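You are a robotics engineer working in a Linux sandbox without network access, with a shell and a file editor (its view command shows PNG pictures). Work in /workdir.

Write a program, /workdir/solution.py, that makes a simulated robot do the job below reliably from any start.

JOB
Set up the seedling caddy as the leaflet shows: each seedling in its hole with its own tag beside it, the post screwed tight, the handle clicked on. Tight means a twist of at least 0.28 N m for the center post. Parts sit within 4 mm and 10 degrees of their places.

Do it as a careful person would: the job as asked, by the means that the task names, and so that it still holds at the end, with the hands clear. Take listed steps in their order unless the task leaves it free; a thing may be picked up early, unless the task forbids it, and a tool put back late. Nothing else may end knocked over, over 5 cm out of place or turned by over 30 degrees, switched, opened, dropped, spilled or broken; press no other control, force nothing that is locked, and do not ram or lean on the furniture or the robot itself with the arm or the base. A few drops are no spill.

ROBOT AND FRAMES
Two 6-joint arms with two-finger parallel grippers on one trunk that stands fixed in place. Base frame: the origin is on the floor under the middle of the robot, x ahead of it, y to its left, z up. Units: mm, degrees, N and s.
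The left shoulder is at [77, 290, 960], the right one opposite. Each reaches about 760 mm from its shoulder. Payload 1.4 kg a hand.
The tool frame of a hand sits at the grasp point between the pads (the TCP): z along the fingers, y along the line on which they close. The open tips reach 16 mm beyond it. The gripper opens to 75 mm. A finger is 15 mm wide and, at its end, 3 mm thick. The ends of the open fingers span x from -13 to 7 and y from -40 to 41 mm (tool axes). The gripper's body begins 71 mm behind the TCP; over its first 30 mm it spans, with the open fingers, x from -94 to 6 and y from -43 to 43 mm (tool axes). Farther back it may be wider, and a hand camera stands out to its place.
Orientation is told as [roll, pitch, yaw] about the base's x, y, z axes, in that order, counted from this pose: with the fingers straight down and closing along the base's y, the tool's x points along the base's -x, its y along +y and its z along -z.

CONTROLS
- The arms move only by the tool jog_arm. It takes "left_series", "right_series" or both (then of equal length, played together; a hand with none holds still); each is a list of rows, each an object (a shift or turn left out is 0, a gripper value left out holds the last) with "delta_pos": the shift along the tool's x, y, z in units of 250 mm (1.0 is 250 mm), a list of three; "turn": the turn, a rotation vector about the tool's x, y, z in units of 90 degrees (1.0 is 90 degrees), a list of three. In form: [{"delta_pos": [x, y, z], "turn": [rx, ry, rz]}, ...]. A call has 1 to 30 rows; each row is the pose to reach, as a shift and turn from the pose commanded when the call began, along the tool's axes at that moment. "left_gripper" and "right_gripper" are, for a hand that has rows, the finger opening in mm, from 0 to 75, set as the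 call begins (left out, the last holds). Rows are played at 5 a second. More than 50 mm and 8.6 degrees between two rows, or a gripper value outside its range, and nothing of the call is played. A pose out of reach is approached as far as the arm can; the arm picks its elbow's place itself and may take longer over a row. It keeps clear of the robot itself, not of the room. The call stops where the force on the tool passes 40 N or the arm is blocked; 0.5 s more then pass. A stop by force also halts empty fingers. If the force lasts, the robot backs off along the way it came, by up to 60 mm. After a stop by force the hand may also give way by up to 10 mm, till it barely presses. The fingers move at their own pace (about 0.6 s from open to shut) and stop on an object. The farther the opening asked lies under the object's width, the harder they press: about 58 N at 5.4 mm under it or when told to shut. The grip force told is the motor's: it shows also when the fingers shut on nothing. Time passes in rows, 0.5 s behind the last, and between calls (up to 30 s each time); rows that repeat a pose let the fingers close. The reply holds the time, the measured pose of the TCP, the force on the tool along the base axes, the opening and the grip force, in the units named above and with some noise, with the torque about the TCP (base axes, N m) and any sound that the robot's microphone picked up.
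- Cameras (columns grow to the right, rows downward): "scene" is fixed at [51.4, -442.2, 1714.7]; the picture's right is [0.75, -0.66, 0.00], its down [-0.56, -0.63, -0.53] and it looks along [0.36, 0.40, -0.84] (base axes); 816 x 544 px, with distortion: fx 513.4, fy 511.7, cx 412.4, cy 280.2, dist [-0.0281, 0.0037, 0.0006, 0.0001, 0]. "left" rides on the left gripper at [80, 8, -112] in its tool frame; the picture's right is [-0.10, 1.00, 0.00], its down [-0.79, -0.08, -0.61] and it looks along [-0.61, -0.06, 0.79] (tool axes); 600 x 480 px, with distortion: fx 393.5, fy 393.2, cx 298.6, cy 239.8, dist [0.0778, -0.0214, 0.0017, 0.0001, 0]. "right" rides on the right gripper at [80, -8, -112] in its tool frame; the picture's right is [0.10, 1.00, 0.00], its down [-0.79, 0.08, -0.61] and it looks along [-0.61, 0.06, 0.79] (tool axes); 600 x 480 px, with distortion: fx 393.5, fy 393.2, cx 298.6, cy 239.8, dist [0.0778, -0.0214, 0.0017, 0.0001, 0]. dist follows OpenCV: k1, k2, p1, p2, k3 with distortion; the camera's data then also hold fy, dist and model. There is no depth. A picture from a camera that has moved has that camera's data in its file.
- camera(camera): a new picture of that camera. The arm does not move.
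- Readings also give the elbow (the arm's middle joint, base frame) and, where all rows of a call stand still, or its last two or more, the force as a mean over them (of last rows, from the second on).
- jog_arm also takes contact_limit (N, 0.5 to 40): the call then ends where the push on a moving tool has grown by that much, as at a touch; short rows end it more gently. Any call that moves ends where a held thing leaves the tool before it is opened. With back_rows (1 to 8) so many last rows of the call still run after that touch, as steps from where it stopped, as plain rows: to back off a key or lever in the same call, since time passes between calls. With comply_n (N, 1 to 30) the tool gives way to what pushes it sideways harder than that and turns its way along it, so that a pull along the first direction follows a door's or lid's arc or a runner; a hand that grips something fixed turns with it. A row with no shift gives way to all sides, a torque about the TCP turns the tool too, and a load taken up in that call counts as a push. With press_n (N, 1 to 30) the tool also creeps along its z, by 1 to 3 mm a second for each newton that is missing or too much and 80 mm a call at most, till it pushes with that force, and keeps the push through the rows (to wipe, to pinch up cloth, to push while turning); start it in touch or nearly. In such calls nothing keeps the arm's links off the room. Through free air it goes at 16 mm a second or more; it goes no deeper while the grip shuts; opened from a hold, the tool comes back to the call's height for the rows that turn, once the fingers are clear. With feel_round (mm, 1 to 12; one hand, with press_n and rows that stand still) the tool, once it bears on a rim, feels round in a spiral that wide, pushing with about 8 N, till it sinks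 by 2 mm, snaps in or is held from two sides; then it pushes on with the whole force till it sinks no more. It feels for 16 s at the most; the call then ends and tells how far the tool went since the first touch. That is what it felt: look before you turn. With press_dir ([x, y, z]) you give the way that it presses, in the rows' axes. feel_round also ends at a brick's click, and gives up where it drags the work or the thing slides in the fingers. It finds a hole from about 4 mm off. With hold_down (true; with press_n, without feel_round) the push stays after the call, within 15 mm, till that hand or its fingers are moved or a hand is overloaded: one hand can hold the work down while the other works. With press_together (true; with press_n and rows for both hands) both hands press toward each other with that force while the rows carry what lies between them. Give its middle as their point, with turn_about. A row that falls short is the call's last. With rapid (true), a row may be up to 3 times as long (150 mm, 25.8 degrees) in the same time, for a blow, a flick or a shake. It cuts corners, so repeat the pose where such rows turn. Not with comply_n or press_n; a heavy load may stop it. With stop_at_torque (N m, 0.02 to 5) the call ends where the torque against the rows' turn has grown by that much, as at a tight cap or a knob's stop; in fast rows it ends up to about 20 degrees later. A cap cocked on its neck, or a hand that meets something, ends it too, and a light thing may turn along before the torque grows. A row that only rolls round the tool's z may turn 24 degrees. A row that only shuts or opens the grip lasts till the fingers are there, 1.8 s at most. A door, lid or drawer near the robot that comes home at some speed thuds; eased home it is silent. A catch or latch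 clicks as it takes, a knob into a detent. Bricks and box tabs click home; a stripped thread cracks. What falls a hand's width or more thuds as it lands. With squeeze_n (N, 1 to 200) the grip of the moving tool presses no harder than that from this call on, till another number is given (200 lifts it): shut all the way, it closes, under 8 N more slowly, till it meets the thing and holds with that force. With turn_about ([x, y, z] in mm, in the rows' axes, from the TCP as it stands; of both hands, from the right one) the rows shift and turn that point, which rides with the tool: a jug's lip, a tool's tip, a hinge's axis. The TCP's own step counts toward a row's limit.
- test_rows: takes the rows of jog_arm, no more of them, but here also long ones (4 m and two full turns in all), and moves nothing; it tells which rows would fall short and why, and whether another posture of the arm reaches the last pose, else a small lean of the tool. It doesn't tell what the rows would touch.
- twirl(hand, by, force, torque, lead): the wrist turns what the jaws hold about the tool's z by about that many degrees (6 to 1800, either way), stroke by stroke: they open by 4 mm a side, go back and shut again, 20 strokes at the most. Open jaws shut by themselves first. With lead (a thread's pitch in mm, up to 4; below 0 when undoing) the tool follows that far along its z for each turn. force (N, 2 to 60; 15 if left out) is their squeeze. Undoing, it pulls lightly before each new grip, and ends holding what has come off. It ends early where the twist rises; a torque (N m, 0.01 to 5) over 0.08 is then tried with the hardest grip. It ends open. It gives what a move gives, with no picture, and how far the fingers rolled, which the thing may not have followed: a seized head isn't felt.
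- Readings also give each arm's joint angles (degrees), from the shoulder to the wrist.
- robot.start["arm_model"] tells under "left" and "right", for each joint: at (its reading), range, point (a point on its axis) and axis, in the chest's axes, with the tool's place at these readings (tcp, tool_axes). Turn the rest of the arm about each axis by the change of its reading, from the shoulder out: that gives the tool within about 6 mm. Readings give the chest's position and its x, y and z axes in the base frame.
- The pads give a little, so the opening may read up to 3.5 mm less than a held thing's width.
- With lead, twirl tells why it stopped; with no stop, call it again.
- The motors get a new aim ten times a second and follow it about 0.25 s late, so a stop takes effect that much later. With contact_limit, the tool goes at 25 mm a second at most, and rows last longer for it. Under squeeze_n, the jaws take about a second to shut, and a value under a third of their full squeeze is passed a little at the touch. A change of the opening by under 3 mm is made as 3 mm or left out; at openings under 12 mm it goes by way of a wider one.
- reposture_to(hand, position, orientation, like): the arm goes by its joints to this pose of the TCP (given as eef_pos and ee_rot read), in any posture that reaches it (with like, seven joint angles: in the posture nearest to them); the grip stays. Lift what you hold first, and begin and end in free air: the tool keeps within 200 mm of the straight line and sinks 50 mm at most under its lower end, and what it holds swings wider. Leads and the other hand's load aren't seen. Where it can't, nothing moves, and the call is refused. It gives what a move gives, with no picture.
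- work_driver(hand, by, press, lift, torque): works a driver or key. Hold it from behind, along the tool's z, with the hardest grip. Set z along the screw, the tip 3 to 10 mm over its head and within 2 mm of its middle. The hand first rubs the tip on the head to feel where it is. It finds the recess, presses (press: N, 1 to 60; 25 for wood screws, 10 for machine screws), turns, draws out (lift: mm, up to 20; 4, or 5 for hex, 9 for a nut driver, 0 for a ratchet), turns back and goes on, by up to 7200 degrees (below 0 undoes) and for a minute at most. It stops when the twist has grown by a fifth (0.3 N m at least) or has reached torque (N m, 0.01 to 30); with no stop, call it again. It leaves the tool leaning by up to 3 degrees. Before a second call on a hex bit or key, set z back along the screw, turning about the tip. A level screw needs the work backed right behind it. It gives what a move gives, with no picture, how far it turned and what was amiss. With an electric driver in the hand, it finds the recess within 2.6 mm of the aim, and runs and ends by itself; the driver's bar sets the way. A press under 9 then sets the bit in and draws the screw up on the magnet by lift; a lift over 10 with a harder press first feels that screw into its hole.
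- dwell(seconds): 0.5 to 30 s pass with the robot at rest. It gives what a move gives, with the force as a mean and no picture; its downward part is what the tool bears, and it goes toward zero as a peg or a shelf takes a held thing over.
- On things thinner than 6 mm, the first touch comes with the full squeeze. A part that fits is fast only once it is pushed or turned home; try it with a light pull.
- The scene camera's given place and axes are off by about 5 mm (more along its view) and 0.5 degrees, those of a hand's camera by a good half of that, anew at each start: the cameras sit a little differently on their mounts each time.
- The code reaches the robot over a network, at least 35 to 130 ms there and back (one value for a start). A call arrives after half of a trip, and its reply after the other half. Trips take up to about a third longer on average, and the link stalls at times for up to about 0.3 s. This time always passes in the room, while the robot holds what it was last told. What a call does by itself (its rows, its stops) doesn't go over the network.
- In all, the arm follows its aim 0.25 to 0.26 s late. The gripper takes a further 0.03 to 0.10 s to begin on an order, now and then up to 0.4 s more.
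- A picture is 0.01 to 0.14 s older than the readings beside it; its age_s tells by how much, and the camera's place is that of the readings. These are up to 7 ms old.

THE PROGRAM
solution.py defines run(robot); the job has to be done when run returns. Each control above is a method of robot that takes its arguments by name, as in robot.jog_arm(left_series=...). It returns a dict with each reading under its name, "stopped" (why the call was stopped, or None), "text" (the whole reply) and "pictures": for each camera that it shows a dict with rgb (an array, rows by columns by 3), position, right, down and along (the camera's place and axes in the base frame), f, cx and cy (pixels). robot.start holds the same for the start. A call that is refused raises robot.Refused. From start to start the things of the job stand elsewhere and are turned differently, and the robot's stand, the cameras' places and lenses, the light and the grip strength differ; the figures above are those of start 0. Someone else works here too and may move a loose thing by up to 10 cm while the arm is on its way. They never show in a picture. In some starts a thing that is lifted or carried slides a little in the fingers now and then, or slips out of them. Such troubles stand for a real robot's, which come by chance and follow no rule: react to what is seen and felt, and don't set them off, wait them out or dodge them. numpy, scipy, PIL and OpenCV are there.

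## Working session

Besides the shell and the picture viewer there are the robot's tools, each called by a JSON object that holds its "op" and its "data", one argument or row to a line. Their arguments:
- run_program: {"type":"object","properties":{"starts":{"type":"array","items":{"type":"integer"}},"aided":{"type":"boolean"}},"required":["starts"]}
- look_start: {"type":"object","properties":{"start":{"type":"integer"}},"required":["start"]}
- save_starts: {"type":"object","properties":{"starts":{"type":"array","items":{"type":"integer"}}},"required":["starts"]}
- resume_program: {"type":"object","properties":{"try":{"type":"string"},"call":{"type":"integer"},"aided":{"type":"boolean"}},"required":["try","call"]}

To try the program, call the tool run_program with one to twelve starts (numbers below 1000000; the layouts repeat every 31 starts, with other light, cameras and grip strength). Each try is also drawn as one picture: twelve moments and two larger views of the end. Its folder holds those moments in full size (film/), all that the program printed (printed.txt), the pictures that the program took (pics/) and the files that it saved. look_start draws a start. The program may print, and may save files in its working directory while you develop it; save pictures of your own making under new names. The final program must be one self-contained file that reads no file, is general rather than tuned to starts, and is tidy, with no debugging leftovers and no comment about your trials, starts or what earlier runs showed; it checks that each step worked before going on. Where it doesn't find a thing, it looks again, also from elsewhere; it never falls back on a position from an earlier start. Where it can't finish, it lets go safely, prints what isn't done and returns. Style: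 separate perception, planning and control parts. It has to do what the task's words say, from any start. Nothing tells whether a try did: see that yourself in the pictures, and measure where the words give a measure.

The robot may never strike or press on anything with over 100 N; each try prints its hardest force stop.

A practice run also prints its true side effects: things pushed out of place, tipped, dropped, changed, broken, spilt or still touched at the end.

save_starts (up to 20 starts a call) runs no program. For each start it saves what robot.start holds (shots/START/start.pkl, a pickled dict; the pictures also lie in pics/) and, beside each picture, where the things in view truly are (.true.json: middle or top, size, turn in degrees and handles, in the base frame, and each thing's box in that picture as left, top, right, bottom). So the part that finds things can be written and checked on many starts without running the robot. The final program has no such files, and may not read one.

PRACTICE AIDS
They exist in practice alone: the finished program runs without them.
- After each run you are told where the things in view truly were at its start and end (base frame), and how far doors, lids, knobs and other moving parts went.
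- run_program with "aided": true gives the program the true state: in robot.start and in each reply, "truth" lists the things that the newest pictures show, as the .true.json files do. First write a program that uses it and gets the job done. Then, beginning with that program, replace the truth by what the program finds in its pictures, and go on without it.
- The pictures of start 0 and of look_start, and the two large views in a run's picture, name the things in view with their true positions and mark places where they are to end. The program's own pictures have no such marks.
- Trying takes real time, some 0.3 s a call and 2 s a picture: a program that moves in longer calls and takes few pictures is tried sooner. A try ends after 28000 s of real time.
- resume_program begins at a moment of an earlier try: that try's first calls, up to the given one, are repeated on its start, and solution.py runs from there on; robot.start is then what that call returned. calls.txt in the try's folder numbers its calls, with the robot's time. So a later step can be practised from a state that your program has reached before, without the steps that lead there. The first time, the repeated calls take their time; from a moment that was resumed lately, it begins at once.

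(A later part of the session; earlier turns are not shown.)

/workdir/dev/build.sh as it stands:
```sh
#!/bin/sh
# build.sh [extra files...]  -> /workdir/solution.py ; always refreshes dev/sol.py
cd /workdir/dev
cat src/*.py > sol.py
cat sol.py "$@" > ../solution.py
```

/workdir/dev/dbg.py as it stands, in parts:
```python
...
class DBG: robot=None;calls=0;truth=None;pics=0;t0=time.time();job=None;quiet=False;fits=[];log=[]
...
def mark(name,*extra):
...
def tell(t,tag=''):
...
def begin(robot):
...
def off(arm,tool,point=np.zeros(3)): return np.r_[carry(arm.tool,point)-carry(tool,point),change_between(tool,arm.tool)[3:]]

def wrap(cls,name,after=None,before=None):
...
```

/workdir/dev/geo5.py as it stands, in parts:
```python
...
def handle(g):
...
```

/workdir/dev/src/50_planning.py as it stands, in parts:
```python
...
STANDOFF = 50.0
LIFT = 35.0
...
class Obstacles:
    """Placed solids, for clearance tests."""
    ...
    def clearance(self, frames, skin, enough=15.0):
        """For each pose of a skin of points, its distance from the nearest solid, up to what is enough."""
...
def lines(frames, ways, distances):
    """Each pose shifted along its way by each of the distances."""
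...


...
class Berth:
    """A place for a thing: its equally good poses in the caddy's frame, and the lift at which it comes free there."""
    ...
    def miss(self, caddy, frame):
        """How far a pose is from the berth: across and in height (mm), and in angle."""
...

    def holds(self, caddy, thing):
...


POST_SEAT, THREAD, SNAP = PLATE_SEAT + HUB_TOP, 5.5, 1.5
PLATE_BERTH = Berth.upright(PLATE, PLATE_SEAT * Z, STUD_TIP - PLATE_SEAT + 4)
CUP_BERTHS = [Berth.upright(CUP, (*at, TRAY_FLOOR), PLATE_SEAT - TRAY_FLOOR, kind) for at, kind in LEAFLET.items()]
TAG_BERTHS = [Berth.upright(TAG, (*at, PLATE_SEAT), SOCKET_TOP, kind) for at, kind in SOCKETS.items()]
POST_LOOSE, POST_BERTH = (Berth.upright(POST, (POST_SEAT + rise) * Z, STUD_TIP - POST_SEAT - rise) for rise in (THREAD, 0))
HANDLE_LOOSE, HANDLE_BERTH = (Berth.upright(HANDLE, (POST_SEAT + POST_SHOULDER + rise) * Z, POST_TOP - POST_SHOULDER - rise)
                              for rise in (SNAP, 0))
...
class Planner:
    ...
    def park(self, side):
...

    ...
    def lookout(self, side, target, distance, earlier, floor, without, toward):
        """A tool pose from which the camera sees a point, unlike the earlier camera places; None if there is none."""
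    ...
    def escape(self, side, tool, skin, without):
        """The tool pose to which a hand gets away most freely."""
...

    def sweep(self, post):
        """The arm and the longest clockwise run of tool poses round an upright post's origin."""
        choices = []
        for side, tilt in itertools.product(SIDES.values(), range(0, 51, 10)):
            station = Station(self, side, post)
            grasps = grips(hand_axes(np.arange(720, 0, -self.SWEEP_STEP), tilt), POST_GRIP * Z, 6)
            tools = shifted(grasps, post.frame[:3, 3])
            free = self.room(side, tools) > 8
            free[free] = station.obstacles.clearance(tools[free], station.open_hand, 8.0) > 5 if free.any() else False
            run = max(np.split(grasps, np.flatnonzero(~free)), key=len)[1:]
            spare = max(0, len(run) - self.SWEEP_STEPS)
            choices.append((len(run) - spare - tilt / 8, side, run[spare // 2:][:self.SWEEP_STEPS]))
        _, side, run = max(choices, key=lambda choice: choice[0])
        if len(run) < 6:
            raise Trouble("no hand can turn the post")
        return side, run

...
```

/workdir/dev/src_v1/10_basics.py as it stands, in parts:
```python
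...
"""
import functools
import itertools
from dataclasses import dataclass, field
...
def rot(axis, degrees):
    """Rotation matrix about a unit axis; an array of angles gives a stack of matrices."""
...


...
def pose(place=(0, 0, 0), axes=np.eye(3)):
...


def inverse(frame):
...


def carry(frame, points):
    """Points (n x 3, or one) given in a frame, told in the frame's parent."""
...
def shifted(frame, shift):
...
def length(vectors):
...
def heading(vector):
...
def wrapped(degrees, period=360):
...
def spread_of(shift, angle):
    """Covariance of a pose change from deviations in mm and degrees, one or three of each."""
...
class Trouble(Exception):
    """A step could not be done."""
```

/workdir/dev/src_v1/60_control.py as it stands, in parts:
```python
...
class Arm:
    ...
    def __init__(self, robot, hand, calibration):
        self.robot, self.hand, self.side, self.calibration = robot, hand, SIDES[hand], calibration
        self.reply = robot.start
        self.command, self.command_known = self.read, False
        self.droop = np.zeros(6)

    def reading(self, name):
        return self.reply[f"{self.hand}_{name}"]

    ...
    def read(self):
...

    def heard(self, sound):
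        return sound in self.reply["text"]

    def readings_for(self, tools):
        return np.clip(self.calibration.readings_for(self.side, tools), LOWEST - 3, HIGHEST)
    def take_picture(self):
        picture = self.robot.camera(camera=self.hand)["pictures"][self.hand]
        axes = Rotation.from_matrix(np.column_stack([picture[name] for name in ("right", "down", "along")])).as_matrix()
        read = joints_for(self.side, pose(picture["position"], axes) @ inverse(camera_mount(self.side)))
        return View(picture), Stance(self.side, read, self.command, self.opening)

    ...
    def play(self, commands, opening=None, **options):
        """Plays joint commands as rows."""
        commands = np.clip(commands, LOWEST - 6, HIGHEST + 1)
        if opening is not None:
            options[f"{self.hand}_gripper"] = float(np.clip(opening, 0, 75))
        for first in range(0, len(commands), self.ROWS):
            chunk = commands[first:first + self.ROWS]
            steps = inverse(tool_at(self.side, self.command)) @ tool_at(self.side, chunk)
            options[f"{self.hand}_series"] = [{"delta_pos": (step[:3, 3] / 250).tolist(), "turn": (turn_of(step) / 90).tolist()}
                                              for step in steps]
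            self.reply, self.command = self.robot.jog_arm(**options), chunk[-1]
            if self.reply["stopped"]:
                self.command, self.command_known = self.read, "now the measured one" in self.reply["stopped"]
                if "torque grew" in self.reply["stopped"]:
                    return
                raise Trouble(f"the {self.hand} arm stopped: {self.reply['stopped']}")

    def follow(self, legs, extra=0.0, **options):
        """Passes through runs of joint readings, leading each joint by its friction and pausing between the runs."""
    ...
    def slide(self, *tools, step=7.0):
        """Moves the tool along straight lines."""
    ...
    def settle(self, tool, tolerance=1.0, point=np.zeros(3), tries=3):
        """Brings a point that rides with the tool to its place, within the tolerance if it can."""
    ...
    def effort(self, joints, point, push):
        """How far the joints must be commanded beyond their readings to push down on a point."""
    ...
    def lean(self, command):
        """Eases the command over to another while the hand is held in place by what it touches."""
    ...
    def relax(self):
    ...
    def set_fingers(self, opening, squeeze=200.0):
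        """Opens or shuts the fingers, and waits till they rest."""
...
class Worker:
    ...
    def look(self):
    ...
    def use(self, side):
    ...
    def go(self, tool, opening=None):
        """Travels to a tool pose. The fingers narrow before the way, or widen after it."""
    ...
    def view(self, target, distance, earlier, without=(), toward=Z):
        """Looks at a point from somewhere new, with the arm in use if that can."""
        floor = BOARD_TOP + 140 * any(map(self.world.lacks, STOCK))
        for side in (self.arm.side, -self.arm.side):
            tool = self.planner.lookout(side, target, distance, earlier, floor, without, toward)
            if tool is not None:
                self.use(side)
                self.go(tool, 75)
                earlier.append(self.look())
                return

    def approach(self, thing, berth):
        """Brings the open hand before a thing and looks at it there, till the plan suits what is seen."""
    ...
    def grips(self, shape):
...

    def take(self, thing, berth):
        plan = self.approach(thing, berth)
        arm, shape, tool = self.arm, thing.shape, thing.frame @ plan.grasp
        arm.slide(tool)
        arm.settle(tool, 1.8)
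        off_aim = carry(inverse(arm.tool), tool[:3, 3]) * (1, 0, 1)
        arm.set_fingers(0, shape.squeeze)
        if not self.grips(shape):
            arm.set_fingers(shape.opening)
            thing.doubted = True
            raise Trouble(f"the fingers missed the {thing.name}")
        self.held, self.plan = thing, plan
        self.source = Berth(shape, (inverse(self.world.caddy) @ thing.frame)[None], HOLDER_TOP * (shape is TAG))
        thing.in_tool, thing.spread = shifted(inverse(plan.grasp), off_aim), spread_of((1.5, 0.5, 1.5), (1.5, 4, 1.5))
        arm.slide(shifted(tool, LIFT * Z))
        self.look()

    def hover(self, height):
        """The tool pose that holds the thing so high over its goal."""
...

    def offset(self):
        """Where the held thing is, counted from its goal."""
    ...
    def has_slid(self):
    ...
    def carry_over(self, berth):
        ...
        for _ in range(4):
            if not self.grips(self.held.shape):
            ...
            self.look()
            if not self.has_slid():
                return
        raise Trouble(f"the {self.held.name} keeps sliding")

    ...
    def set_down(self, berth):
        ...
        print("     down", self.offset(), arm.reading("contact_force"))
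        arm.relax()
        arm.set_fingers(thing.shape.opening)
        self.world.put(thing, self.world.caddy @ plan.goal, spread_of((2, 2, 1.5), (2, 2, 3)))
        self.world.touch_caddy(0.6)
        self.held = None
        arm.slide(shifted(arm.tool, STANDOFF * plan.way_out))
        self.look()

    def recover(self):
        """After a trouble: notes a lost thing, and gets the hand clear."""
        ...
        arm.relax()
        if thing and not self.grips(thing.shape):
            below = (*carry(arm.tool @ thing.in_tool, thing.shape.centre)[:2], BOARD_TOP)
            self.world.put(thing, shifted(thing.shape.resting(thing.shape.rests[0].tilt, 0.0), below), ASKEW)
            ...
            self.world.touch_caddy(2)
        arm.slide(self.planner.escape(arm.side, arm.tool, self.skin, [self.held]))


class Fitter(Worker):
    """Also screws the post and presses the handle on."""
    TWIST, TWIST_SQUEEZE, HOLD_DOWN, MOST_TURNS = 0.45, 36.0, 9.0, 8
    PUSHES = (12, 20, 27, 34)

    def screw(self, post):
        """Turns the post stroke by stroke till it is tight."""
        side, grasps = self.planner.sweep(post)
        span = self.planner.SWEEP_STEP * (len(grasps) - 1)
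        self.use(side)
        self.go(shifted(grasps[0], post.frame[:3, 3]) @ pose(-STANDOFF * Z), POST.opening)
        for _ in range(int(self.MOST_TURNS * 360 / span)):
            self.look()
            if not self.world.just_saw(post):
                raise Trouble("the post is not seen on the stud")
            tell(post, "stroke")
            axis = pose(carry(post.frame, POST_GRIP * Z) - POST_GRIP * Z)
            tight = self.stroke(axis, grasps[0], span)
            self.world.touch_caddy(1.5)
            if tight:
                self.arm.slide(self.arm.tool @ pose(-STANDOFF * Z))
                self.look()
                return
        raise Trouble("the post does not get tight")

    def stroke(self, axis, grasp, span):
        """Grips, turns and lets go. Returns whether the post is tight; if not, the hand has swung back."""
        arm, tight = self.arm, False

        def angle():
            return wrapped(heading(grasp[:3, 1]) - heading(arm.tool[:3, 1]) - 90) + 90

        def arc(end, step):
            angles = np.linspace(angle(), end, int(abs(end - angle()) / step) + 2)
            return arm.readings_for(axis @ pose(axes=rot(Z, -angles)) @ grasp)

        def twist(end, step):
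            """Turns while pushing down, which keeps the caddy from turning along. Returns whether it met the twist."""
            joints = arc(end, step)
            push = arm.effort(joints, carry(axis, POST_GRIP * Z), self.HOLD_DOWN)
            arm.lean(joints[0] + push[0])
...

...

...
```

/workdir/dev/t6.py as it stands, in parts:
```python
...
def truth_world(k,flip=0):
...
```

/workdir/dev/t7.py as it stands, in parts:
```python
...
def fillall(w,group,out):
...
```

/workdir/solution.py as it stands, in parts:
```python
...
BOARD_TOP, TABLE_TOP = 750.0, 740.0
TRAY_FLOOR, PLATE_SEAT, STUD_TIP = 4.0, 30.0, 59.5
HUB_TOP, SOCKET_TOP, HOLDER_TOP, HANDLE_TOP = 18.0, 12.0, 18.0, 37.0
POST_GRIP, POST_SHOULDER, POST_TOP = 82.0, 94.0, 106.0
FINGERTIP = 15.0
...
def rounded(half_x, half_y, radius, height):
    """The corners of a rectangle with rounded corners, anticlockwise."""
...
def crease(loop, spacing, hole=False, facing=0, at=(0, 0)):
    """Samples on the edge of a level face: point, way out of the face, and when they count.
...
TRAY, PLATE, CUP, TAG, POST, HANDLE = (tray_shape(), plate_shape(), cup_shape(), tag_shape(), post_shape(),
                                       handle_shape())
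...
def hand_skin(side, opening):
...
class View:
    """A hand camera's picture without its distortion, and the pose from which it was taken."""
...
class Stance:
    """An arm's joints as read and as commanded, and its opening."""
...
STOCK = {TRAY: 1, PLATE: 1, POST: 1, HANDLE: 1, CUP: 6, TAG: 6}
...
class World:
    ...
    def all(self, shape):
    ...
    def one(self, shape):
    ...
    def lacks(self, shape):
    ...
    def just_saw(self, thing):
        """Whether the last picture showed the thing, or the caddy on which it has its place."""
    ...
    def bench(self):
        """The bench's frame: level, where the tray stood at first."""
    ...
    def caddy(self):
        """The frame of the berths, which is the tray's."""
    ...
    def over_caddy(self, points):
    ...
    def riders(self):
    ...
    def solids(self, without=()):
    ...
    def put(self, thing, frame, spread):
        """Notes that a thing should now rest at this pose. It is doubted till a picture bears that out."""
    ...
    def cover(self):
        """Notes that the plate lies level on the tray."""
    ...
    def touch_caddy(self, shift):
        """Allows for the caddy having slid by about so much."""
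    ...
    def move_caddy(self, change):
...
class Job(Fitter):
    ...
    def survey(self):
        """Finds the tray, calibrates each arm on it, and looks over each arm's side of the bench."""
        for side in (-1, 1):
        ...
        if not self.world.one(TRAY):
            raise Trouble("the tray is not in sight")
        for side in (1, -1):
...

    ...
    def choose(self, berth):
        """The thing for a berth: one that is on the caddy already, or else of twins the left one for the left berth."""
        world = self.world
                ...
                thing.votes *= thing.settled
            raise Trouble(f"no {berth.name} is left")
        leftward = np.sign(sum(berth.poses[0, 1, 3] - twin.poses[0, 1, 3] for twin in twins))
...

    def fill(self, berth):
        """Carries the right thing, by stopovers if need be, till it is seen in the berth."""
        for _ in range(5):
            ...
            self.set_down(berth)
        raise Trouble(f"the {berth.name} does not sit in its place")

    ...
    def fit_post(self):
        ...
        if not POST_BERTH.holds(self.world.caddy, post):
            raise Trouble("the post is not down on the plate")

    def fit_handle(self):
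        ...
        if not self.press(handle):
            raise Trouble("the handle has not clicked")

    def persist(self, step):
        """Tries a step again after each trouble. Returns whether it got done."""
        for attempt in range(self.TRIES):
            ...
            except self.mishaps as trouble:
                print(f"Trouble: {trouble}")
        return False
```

```bash
cd /workdir/dev && python3 - <<'E'
def sub(f,a,b,n=1):
    p='src/'+f;s=open(p).read();assert s.count(a)>=1,(f,a);open(p,'w').write(s.replace(a,b) if n==0 else s.replace(a,b,n))
f='60_control.py'
sub(f,'''        self.droop = np.zeros(6)

''','''        self.droop = np.zeros(6)
        self.sounds = ""

''')
sub(f,'''    def heard(self, sound):
        return sound in self.reply["text"]

''','')
sub(f,'''            if self.reply["stopped"]:
                self.command,''','''            self.sounds += self.reply.get("heard") or ""
            if self.reply["stopped"]:
                self.command,''')
sub(f,'''        return View(picture), Stance(self.side, read, self.command, self.opening)''','''        command = np.clip(self.command, read - 2 * self.FRICTION, read + 2 * self.FRICTION)
        return View(picture), Stance(self.side, read, command, self.opening)''')
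sub(f,'''        for side in (self.arm.side, -self.arm.side):
            tool = self.planner.lookout(side, target, distance, earlier, floor, without, toward)
            if tool is not None:
                self.use(side)
                self.go(tool, 75)
''','''        for side in (self.arm.side,) if self.held else (self.arm.side, -self.arm.side):
            tool = self.planner.lookout(side, target, distance, earlier, floor, [*without, self.held], toward)
            if tool is not None:
                self.use(side)
                self.go(tool, None if self.held else 75)
''')
s=open('src/'+f).read()
i=s.index('    def take(self, thing, berth):');k=s.index('    def hover(self')
s=s[:i]+'''    def grip(self, thing, berth):
        """Shuts the fingers on a thing in a way that suits its berth. Returns the plan."""
        plan = self.approach(thing, berth)
        arm, tool = self.arm, thing.frame @ plan.grasp
        arm.slide(tool)
        arm.settle(tool, 1.8)
        arm.set_fingers(0, thing.shape.squeeze)
        if not self.grips(thing.shape):
            thing.doubted = True
            raise Trouble(f"the fingers missed the {thing.name}")
        return plan

    def let_go(self, shape, way):
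        self.arm.relax()
        self.arm.set_fingers(shape.opening)
        self.held = None
        self.world.touch_caddy(0.6)
        self.arm.slide(shifted(self.arm.tool, STANDOFF * way))
        self.look()

    def take(self, thing, berth):
        self.plan = self.grip(thing, berth)
        self.source = Berth(thing.shape, (inverse(self.world.caddy) @ thing.frame)[None], HOLDER_TOP * (thing.shape is TAG))
        tool = thing.frame @ self.plan.grasp
        off_aim = carry(inverse(self.arm.tool), tool[:3, 3]) * (1, 0, 1)
        thing.in_tool, thing.spread = shifted(inverse(self.plan.grasp), off_aim), spread_of((1.5, 0.5, 1.5), (1.5, 4, 1.5))
        self.held, self.arm.sounds = thing, ""
        self.arm.slide(shifted(tool, LIFT * Z))
        self.look()

    def drag(self, thing, shift, rise):
        """Slides the caddy by one of its parts. Pulling up by some rise keeps it from tipping."""
        goal = inverse(self.world.caddy) @ shifted(thing.frame, shift)
        plan = self.grip(thing, Berth(thing.shape, goal[None]))
        arm, start = self.arm, self.arm.tool
        shift = (self.world.caddy @ goal - thing.frame)[:3, 3]
        arm.slide(shifted(start, rise * Z), shifted(start, shift + rise * Z), step=5)
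        arm.settle(shifted(start, shift + rise * Z), 1.5)
        arm.slide(shifted(start, shift))
        self.world.move_caddy(pose((arm.tool - start)[:3, 3] * (1, 1, 0)))
        self.let_go(thing.shape, plan.way_out)

'''+s[k:]
a='''        arm.relax()
        arm.set_fingers(thing.shape.opening)
        self.world.put(thing, self.world.caddy @ plan.goal, spread_of((2, 2, 1.5), (2, 2, 3)))
        self.world.touch_caddy(0.6)
        self.held = None
        arm.slide(shifted(arm.tool, STANDOFF * plan.way_out))
        self.look()
'''
assert a in s
s=s.replace(a,'''        self.world.put(thing, self.world.caddy @ plan.goal, spread_of((2, 2, 1.5), (2, 2, 3)))
        self.let_go(thing.shape, plan.way_out)
''')
a='''        if thing and not self.grips(thing.shape):
'''
s=s.replace(a,'''        if thing and thing.held and not self.grips(thing.shape):
''')
a='''            self.held = None
        if self.world.one(TRAY):
'''
assert a in s
s=s.replace(a,'''        if not (thing and thing.held):
            self.held = None
            arm.set_fingers(max(arm.opening + 12, 30))
        if self.world.base:
''')
a='''            if not self.has_slid():
                return
'''
s=s.replace(a,'''            if self.world.base.doubted:
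                raise Trouble("the caddy is not where it was")
            if not self.has_slid() and length(self.offset()[:2]) < 25:
                return
''')
i=s.index('class Fitter')
s=s[:i]+'''class Fitter(Worker):
    """Also screws the post and presses the handle on."""
    TWIST_STOP, TWIST, TWIST_SQUEEZE, HOLD_DOWN, MOST_TURNS = 0.45, 0.55, 42.0, 9.0, 8
    PUSHES = (12, 18, 24, 29, 34)

    def screw(self, post):
        """Turns the post stroke by stroke till it is tight."""
        side, grasps = self.planner.sweep(post)
        span = self.planner.SWEEP_STEP * (len(grasps) - 1)
        self.use(side)
        middle = shifted(grasps[len(grasps) // 2], post.frame[:3, 3])
        self.go(self.planner.escape(side, middle, hand_skin(side, POST.opening), [post]), POST.opening)
        self.look()
        self.arm.slide(self.post_axis(post) @ grasps[len(grasps) // 2])
        for _ in range(int(self.MOST_TURNS * 360 / span)):
            self.arm.follow([self.arc(self.post_axis(post), grasps[0], 0, 7)])
            self.look()
            tell(post, "stroke")
            tight = self.stroke(self.post_axis(post), grasps[0], span)
            self.world.touch_caddy(1.5)
            if tight:
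                self.withdraw([post])
                self.look()
                return
        raise Trouble("the post does not get tight")

    def post_axis(self, post):
        if not self.world.just_saw(post):
            raise Trouble("the post is not seen on the stud")
        height = np.clip(carry(inverse(self.world.caddy), post.frame[:3, 3])[2], POST_SEAT, POST_SEAT + THREAD)
        return pose(carry(self.world.caddy, height * Z))

    def swing(self, grasp):
        """How far the hand has come round, clockwise from a grasp."""
        return wrapped(heading(grasp[:3, 1]) - heading(self.arm.tool[:3, 1]) - 90) + 90

    def arc(self, axis, grasp, end, step):
        angles = np.linspace(self.swing(grasp), end, int(abs(end - self.swing(grasp)) / step) + 2)
        return self.arm.readings_for(axis @ pose(axes=rot(Z, -angles)) @ grasp)

    def stroke(self, axis, grasp, span):
        """Grips, turns and lets go. Returns whether the post is tight."""
        arm, tight = self.arm, False

        def twist(end, step, **options):
            """Turns while pushing down, which keeps the caddy from turning along. Returns the twist at the end."""
            joints = self.arc(axis, grasp, min(end, span), step)
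            push = arm.effort(joints, carry(axis, POST_GRIP * Z), self.HOLD_DOWN)
            arm.follow([joints], push, **options)
            print("     twist", self.swing(grasp), arm.reading("torque"), arm.reading("contact_force"), arm.opening)
            return arm.reading("torque")[2]

        if length((arm.tool - axis @ grasp)[:3, 3]) > 6:
            arm.slide(axis @ grasp)
        arm.settle(axis @ grasp, 2.0)
        arm.set_fingers(0, self.TWIST_SQUEEZE)
        if not self.grips(POST):
            raise Trouble("the fingers missed the post")
        for _ in range(30):
            if tight or self.swing(grasp) > span - 8:
                break
            felt = twist(self.swing(grasp) + 5, 2.5)
            tight = felt > self.TWIST
            if felt < self.TWIST / 2:
                twist(span, self.planner.SWEEP_STEP, stop_at_torque=self.TWIST_STOP)
        arm.relax()
        arm.set_fingers(POST.opening)
        return tight

    def press(self, handle):
        """Pushes on the handle with the shut fingertips, harder and harder till it clicks."""
        side, tool = self.planner.push(carry(handle.frame, HANDLE_TOP * Z), [handle])
        on_handle = inverse(pose(carry(handle.frame, HANDLE_TOP * Z))) @ tool
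        self.use(side)
        arm = self.arm
        self.go(shifted(tool, LIFT * Z), 40)
        self.look()
        if not self.world.just_saw(handle):
            raise Trouble("the handle is not seen on the post")
        top = carry(self.world.caddy @ HANDLE_LOOSE.poses[0], HANDLE_TOP * Z)
        tool = shifted(on_handle, top)
        arm.set_fingers(0, 20)
        arm.slide(shifted(tool, 4 * Z))
        arm.settle(shifted(tool, 4 * Z), 1.5, FINGERTIP * Z)
        joints = arm.readings_for(shifted(tool, -2 * Z))
        for push in self.PUSHES:
            arm.lean(joints + arm.effort(joints, top, push))
            print("     push", push, off(arm, tool, FINGERTIP * Z), arm.reading("contact_force"))
            if self.clicked:
                break
        arm.relax()
        self.world.touch_caddy(1.5)
        arm.slide(shifted(tool, LIFT * Z))
        arm.set_fingers(40)
        self.look()

    @property
    def clicked(self):
        return any(sound in arm.sounds for arm in self.arms.values() for sound in ("snap", "click"))
'''
s=s.replace('''        arm.slide(self.planner.escape(arm.side, arm.tool, self.skin, [self.held]))
''','''        self.withdraw([self.held])

    def withdraw(self, without):
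        self.arm.slide(self.planner.escape(self.arm.side, self.arm.tool, self.skin, without))
''')
s=s.replace('''        self.held, self.arm.sounds = thing, ""
''','''        self.held = thing
''')
open('src/'+f,'w').write(s)
E
cat > src/70_job.py <<'E'


# ---------------------------------------------------------------------------------------------------
# The job
# ---------------------------------------------------------------------------------------------------

class Job(Fitter):
    TRIES = 8
    FAR, PULL = 530.0, 45.0
    SPOTS = {1: ((30, 320), (-140, 270)), -1: ((50, -260), (70, -420), (-130, -230), (-130, -320))}
    HAUNTS = {TAG: ((-130, -230), (-130, -320)), CUP: ((50, -260), (70, -420), (60, -540), (-50, -330)),
              PLATE: ((30, 320),), POST: ((-140, 270), (-60, 400)), HANDLE: ((-140, 270), (-200, 370), (-60, 450))}
    SLANTS = (Z - 0.7 * X, Z - 0.4 * X + 0.5 * Y, Z - 0.4 * X - 0.5 * Y, Z)

    def __init__(self, robot):
        super().__init__(robot)
        self.mishaps = (Trouble, robot.Refused)

    def survey(self):
        """Finds the tray, calibrates each arm on it, and looks over each arm's side of the bench."""
        for side in (-1, 1):
            self.arm = self.arms[side]
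            self.park()
        for x, y in ((480, 80), (480, -80), (480, 240), (400, 80), (600, 80)):
            if not self.world.base:
                self.view(np.array([x, y, BOARD_TOP]), 430, [])
        if not self.world.base:
            raise Trouble("the tray is not in sight")
        for side in (1, -1):
            self.use(side)
            earlier = []
            for distance in (380, 300, 340, 290):
                self.view(carry(self.world.caddy, 30 * Z), distance, earlier, [self.world.base])
            for spot in self.SPOTS[side]:
                self.view(carry(self.world.bench, (*spot, 20)), 320, [], self.world.things, self.SLANTS[0])

    def unclear(self):
        return [thing for thing in self.world.things if thing.doubted or thing.shape.kind_colours and not thing.kind]

    def tour(self):
        """Spots and slants for a search: first where the missing things are mostly kept, then all over the bench."""
        for slant in self.SLANTS[1:]:
            for shape, spots in self.HAUNTS.items():
                yield from ((spot, slant) for spot in spots if self.world.lacks(shape))
        for slant in self.SLANTS[::3]:
            for y in range(-540, 460, 165):
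                yield from (((x, y), slant) for x in ((-160, 0, 130) if y % 2 else (130, 0, -160)))

    def take_stock(self):
        """Looks again till each thing is known: first where an unclear one was, then elsewhere."""
        world, eyes, tour = self.world, {}, self.tour()
        slants = collections.defaultdict(lambda: list(self.SLANTS))
        while self.unclear() or any(map(world.lacks, STOCK)):
            thing = next((thing for thing in self.unclear() if slants[thing]), None)
            if thing:
                distance = 230 if thing not in eyes and not thing.is_landmark else 330
                self.view(thing.middle, distance, eyes.setdefault(thing, []), [thing], slants[thing].pop(0))
                continue
            spot, slant = next(tour, (None, None))
            if spot is None:
                missing = [shape.name for shape in STOCK if world.lacks(shape)] or ["kind of a seedling or tag"]
                raise Trouble(f"the {missing[0]} is not to be seen")
            self.view(carry(world.bench, (*spot, 20)), 340, [], world.things, slant)

    def choose(self, berth):
        """The thing for a berth: one that is on the caddy already, or else of twins the left one for the left berth."""
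        world = self.world
        twins = [other for other in CUP_BERTHS + TAG_BERTHS if other.name == berth.name and other is not berth]
        things = [thing for thing in world.all(berth.shape)
                  if thing.kind == berth.kind and not any(twin.holds(world.caddy, thing) for twin in twins)]
        if not things:
            for thing in world.all(berth.shape):
                thing.votes *= thing.settled
            raise Trouble(f"no {berth.name} is left")
        leftward = np.sign(sum(berth.poses[0, 1, 3] - twin.poses[0, 1, 3] for twin in twins))
        return max(things, key=lambda thing: (berth.miss(world.caddy, thing.frame)[0] < 20,
                                              world.over_caddy(thing.middle), leftward * thing.middle[1]))

    def fill(self, berth):
        """Carries the right thing, by stopovers if need be, till it is seen in the berth."""
        for _ in range(6):
            self.take_stock()
            if not self.held:
                thing = self.choose(berth)
                thing.settled = berth.holds(self.world.caddy, thing)
                if thing.settled:
                    return thing
                self.take(thing, berth)
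            self.set_down(berth)
        raise Trouble(f"the {berth.name} does not sit in its place")

    def lay_plate(self):
        self.fill(PLATE_BERTH)
        self.world.cover()

    def draw_near(self):
        """Slides a far caddy nearer, so that the hand gets to the far sockets without touching the plants."""
        self.take_stock()
        if self.world.caddy[0, 3] > self.FAR:
            shift = self.planner.free_shift((self.world.bench - self.world.caddy)[:3, 3] * (1, 1, 0) - self.PULL * X)
            self.drag(self.world.base, shift, 0)

    def fit_post(self):
        self.take_stock()
        if not self.world.one(POST).settled:
            self.fill(POST_LOOSE)
        post = self.world.one(POST)
        self.screw(post)
        if not POST_BERTH.holds(self.world.caddy, post):
            raise Trouble("the post is not down on the plate")

    def put_back(self):
        """Slides the caddy back to where it stood."""
        for _ in range(2):
            self.take_stock()
            shift = self.planner.free_shift((self.world.bench - self.world.caddy)[:3, 3] * (1, 1, 0))
            if length(shift) > 4:
                self.drag(self.world.one(POST), shift, 8)

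    def fit_handle(self):
        self.press(self.fill(HANDLE_LOOSE))
        if not self.clicked:
            raise Trouble("the handle has not clicked")

    def inspect(self):
        """Looks at the caddy afresh, and mends what is out of place."""
        world, earlier = self.world, []
        for thing in world.all(CUP) + world.all(TAG):
            thing.doubted, thing.settled = True, False
        for slant in self.SLANTS[:3]:
            self.view(carry(world.caddy, 60 * Z), 300, earlier, world.things, slant)
        for berth in CUP_BERTHS + TAG_BERTHS:
            self.fill(berth)
        for berth in (POST_BERTH, HANDLE_BERTH):
            if not berth.holds(world.caddy, world.one(berth.shape)):
                raise Trouble(f"the {berth.name} does not sit in its place")

    def clear_hands(self):
        if self.held:
            self.plan = None
            self.set_down(self.source)
        self.park()

    def persist(self, step):
        """Tries a step again after each trouble. Returns whether it got done."""
        for attempt in range(self.TRIES):
            try:
                if attempt:
                    self.recover()
                step()
                return True
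            except self.mishaps as trouble:
                print(f"Trouble: {trouble}")
        return False

    def steps(self):
        """The steps in the leaflet's order, each with its name."""
        return [("find the parts", self.survey), ("lay the plate on the tray", self.lay_plate),
                ("bring the caddy within reach", self.draw_near),
                *((f"set a {berth.name}", functools.partial(self.fill, berth)) for berth in CUP_BERTHS + TAG_BERTHS),
                ("screw the post tight", self.fit_post), ("put the caddy where it stood", self.put_back),
                ("click the handle on", self.fit_handle), ("check the caddy", self.inspect)]

    def work(self):
        left = self.steps()
        while left and self.persist(left[0][1]):
            left.pop(0)
        if not self.persist(self.clear_hands):
            left.append(("take the hand away", None))
        print("Not done: " + "; ".join(name for name, _ in left) if left else "The caddy is set up.")


def run(robot):
    Job(robot).work()
E
python3 - <<'E'
def sub(f,a,b,n=1):
    p='/workdir/dev/src/'+f;s=open(p).read();assert s.count(a)>=1,(f,a);open(p,'w').write(s.replace(a,b) if n==0 else s.replace(a,b,n))
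sub('10_basics.py','import functools\n','import collections\nimport functools\n')
sub('50_planning.py','''    def sweep(self, post):''','''    def free_shift(self, shift):
        """As much of a shift of the caddy as the things round it allow."""
        base, shares = self.world.base, np.linspace(0, 1, 11)
        outline = crease(rounded(98, 122, 12, 3 - PLATE_SEAT), 8)[:, :3]
        skin = np.vstack([outline + rise * Z for rise in (0, 13, 26)])
        gaps = Obstacles(self.world.solids(self.world.riders())).clearance(lines(base.frame, shift, shares), skin, 2.5)
        return shift * shares[np.cumprod(gaps >= min(gaps[0], 2.0)).sum() - 1]

    def sweep(self, post):''')
E
cat > e1.py <<'E'
def run(robot):
    j=begin(robot);go_on(j,0)
E
cat >> dbg.py <<'E'
def go_on(j,first,last=99):
    w=j.world
    for i,(name,step) in list(enumerate(j.steps()))[first:last]:
        print('STEP',i,name,'t=%.0f'%getattr(DBG,'clock',0),'real %.0f'%(time.time()-DBG.t0))
        if not j.persist(step): print('FAILED',name);break
        if i==0:
            for t in w.things[1:]: tell(t)
        mark('s%d'%(i+1))
    j.persist(j.clear_hands)
    if DBG.truth:
        for t in w.things[1:]: tell(t)
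    print('END t=%.0f real %.0f'%(DBG.clock,time.time()-DBG.t0))
wrap(Worker,'drag',lambda s,r,t,shift,rise:(print('   dragged',shift),tell(s.world.base)))
E
./build.sh dbg.py e1.py && python3 -c "
exec(open('../solution.py').read())" && python3 - <<'E'
import sys;sys.path.insert(0,'/workdir/dev')
from t7 import *
w=truth_world(2);out=[];fillall(w,[PLATE_BERTH],out);w.cover();print(Planner(w).free_shift(-45*X),Planner(w).free_shift(-100*Y),Planner(w).free_shift(0*Y))
E
```

```text
[-45.  -0.  -0.] [ -0. -20.  -0.] [0. 0. 0.]
```

```bash
cd /workdir/dev && python3 - <<'E'
p='src/60_control.py';s=open(p).read()
a='''        self.held = thing
        self.arm.slide(shifted(tool, LIFT * Z))'''
assert a in s
s=s.replace(a,'''        self.held = thing
        for arm in self.arms.values():
            arm.sounds = ""
        self.arm.slide(shifted(tool, LIFT * Z))''')
open(p,'w').write(s)
E
./build.sh dbg.py e1.py
```

```text
(no output)
```

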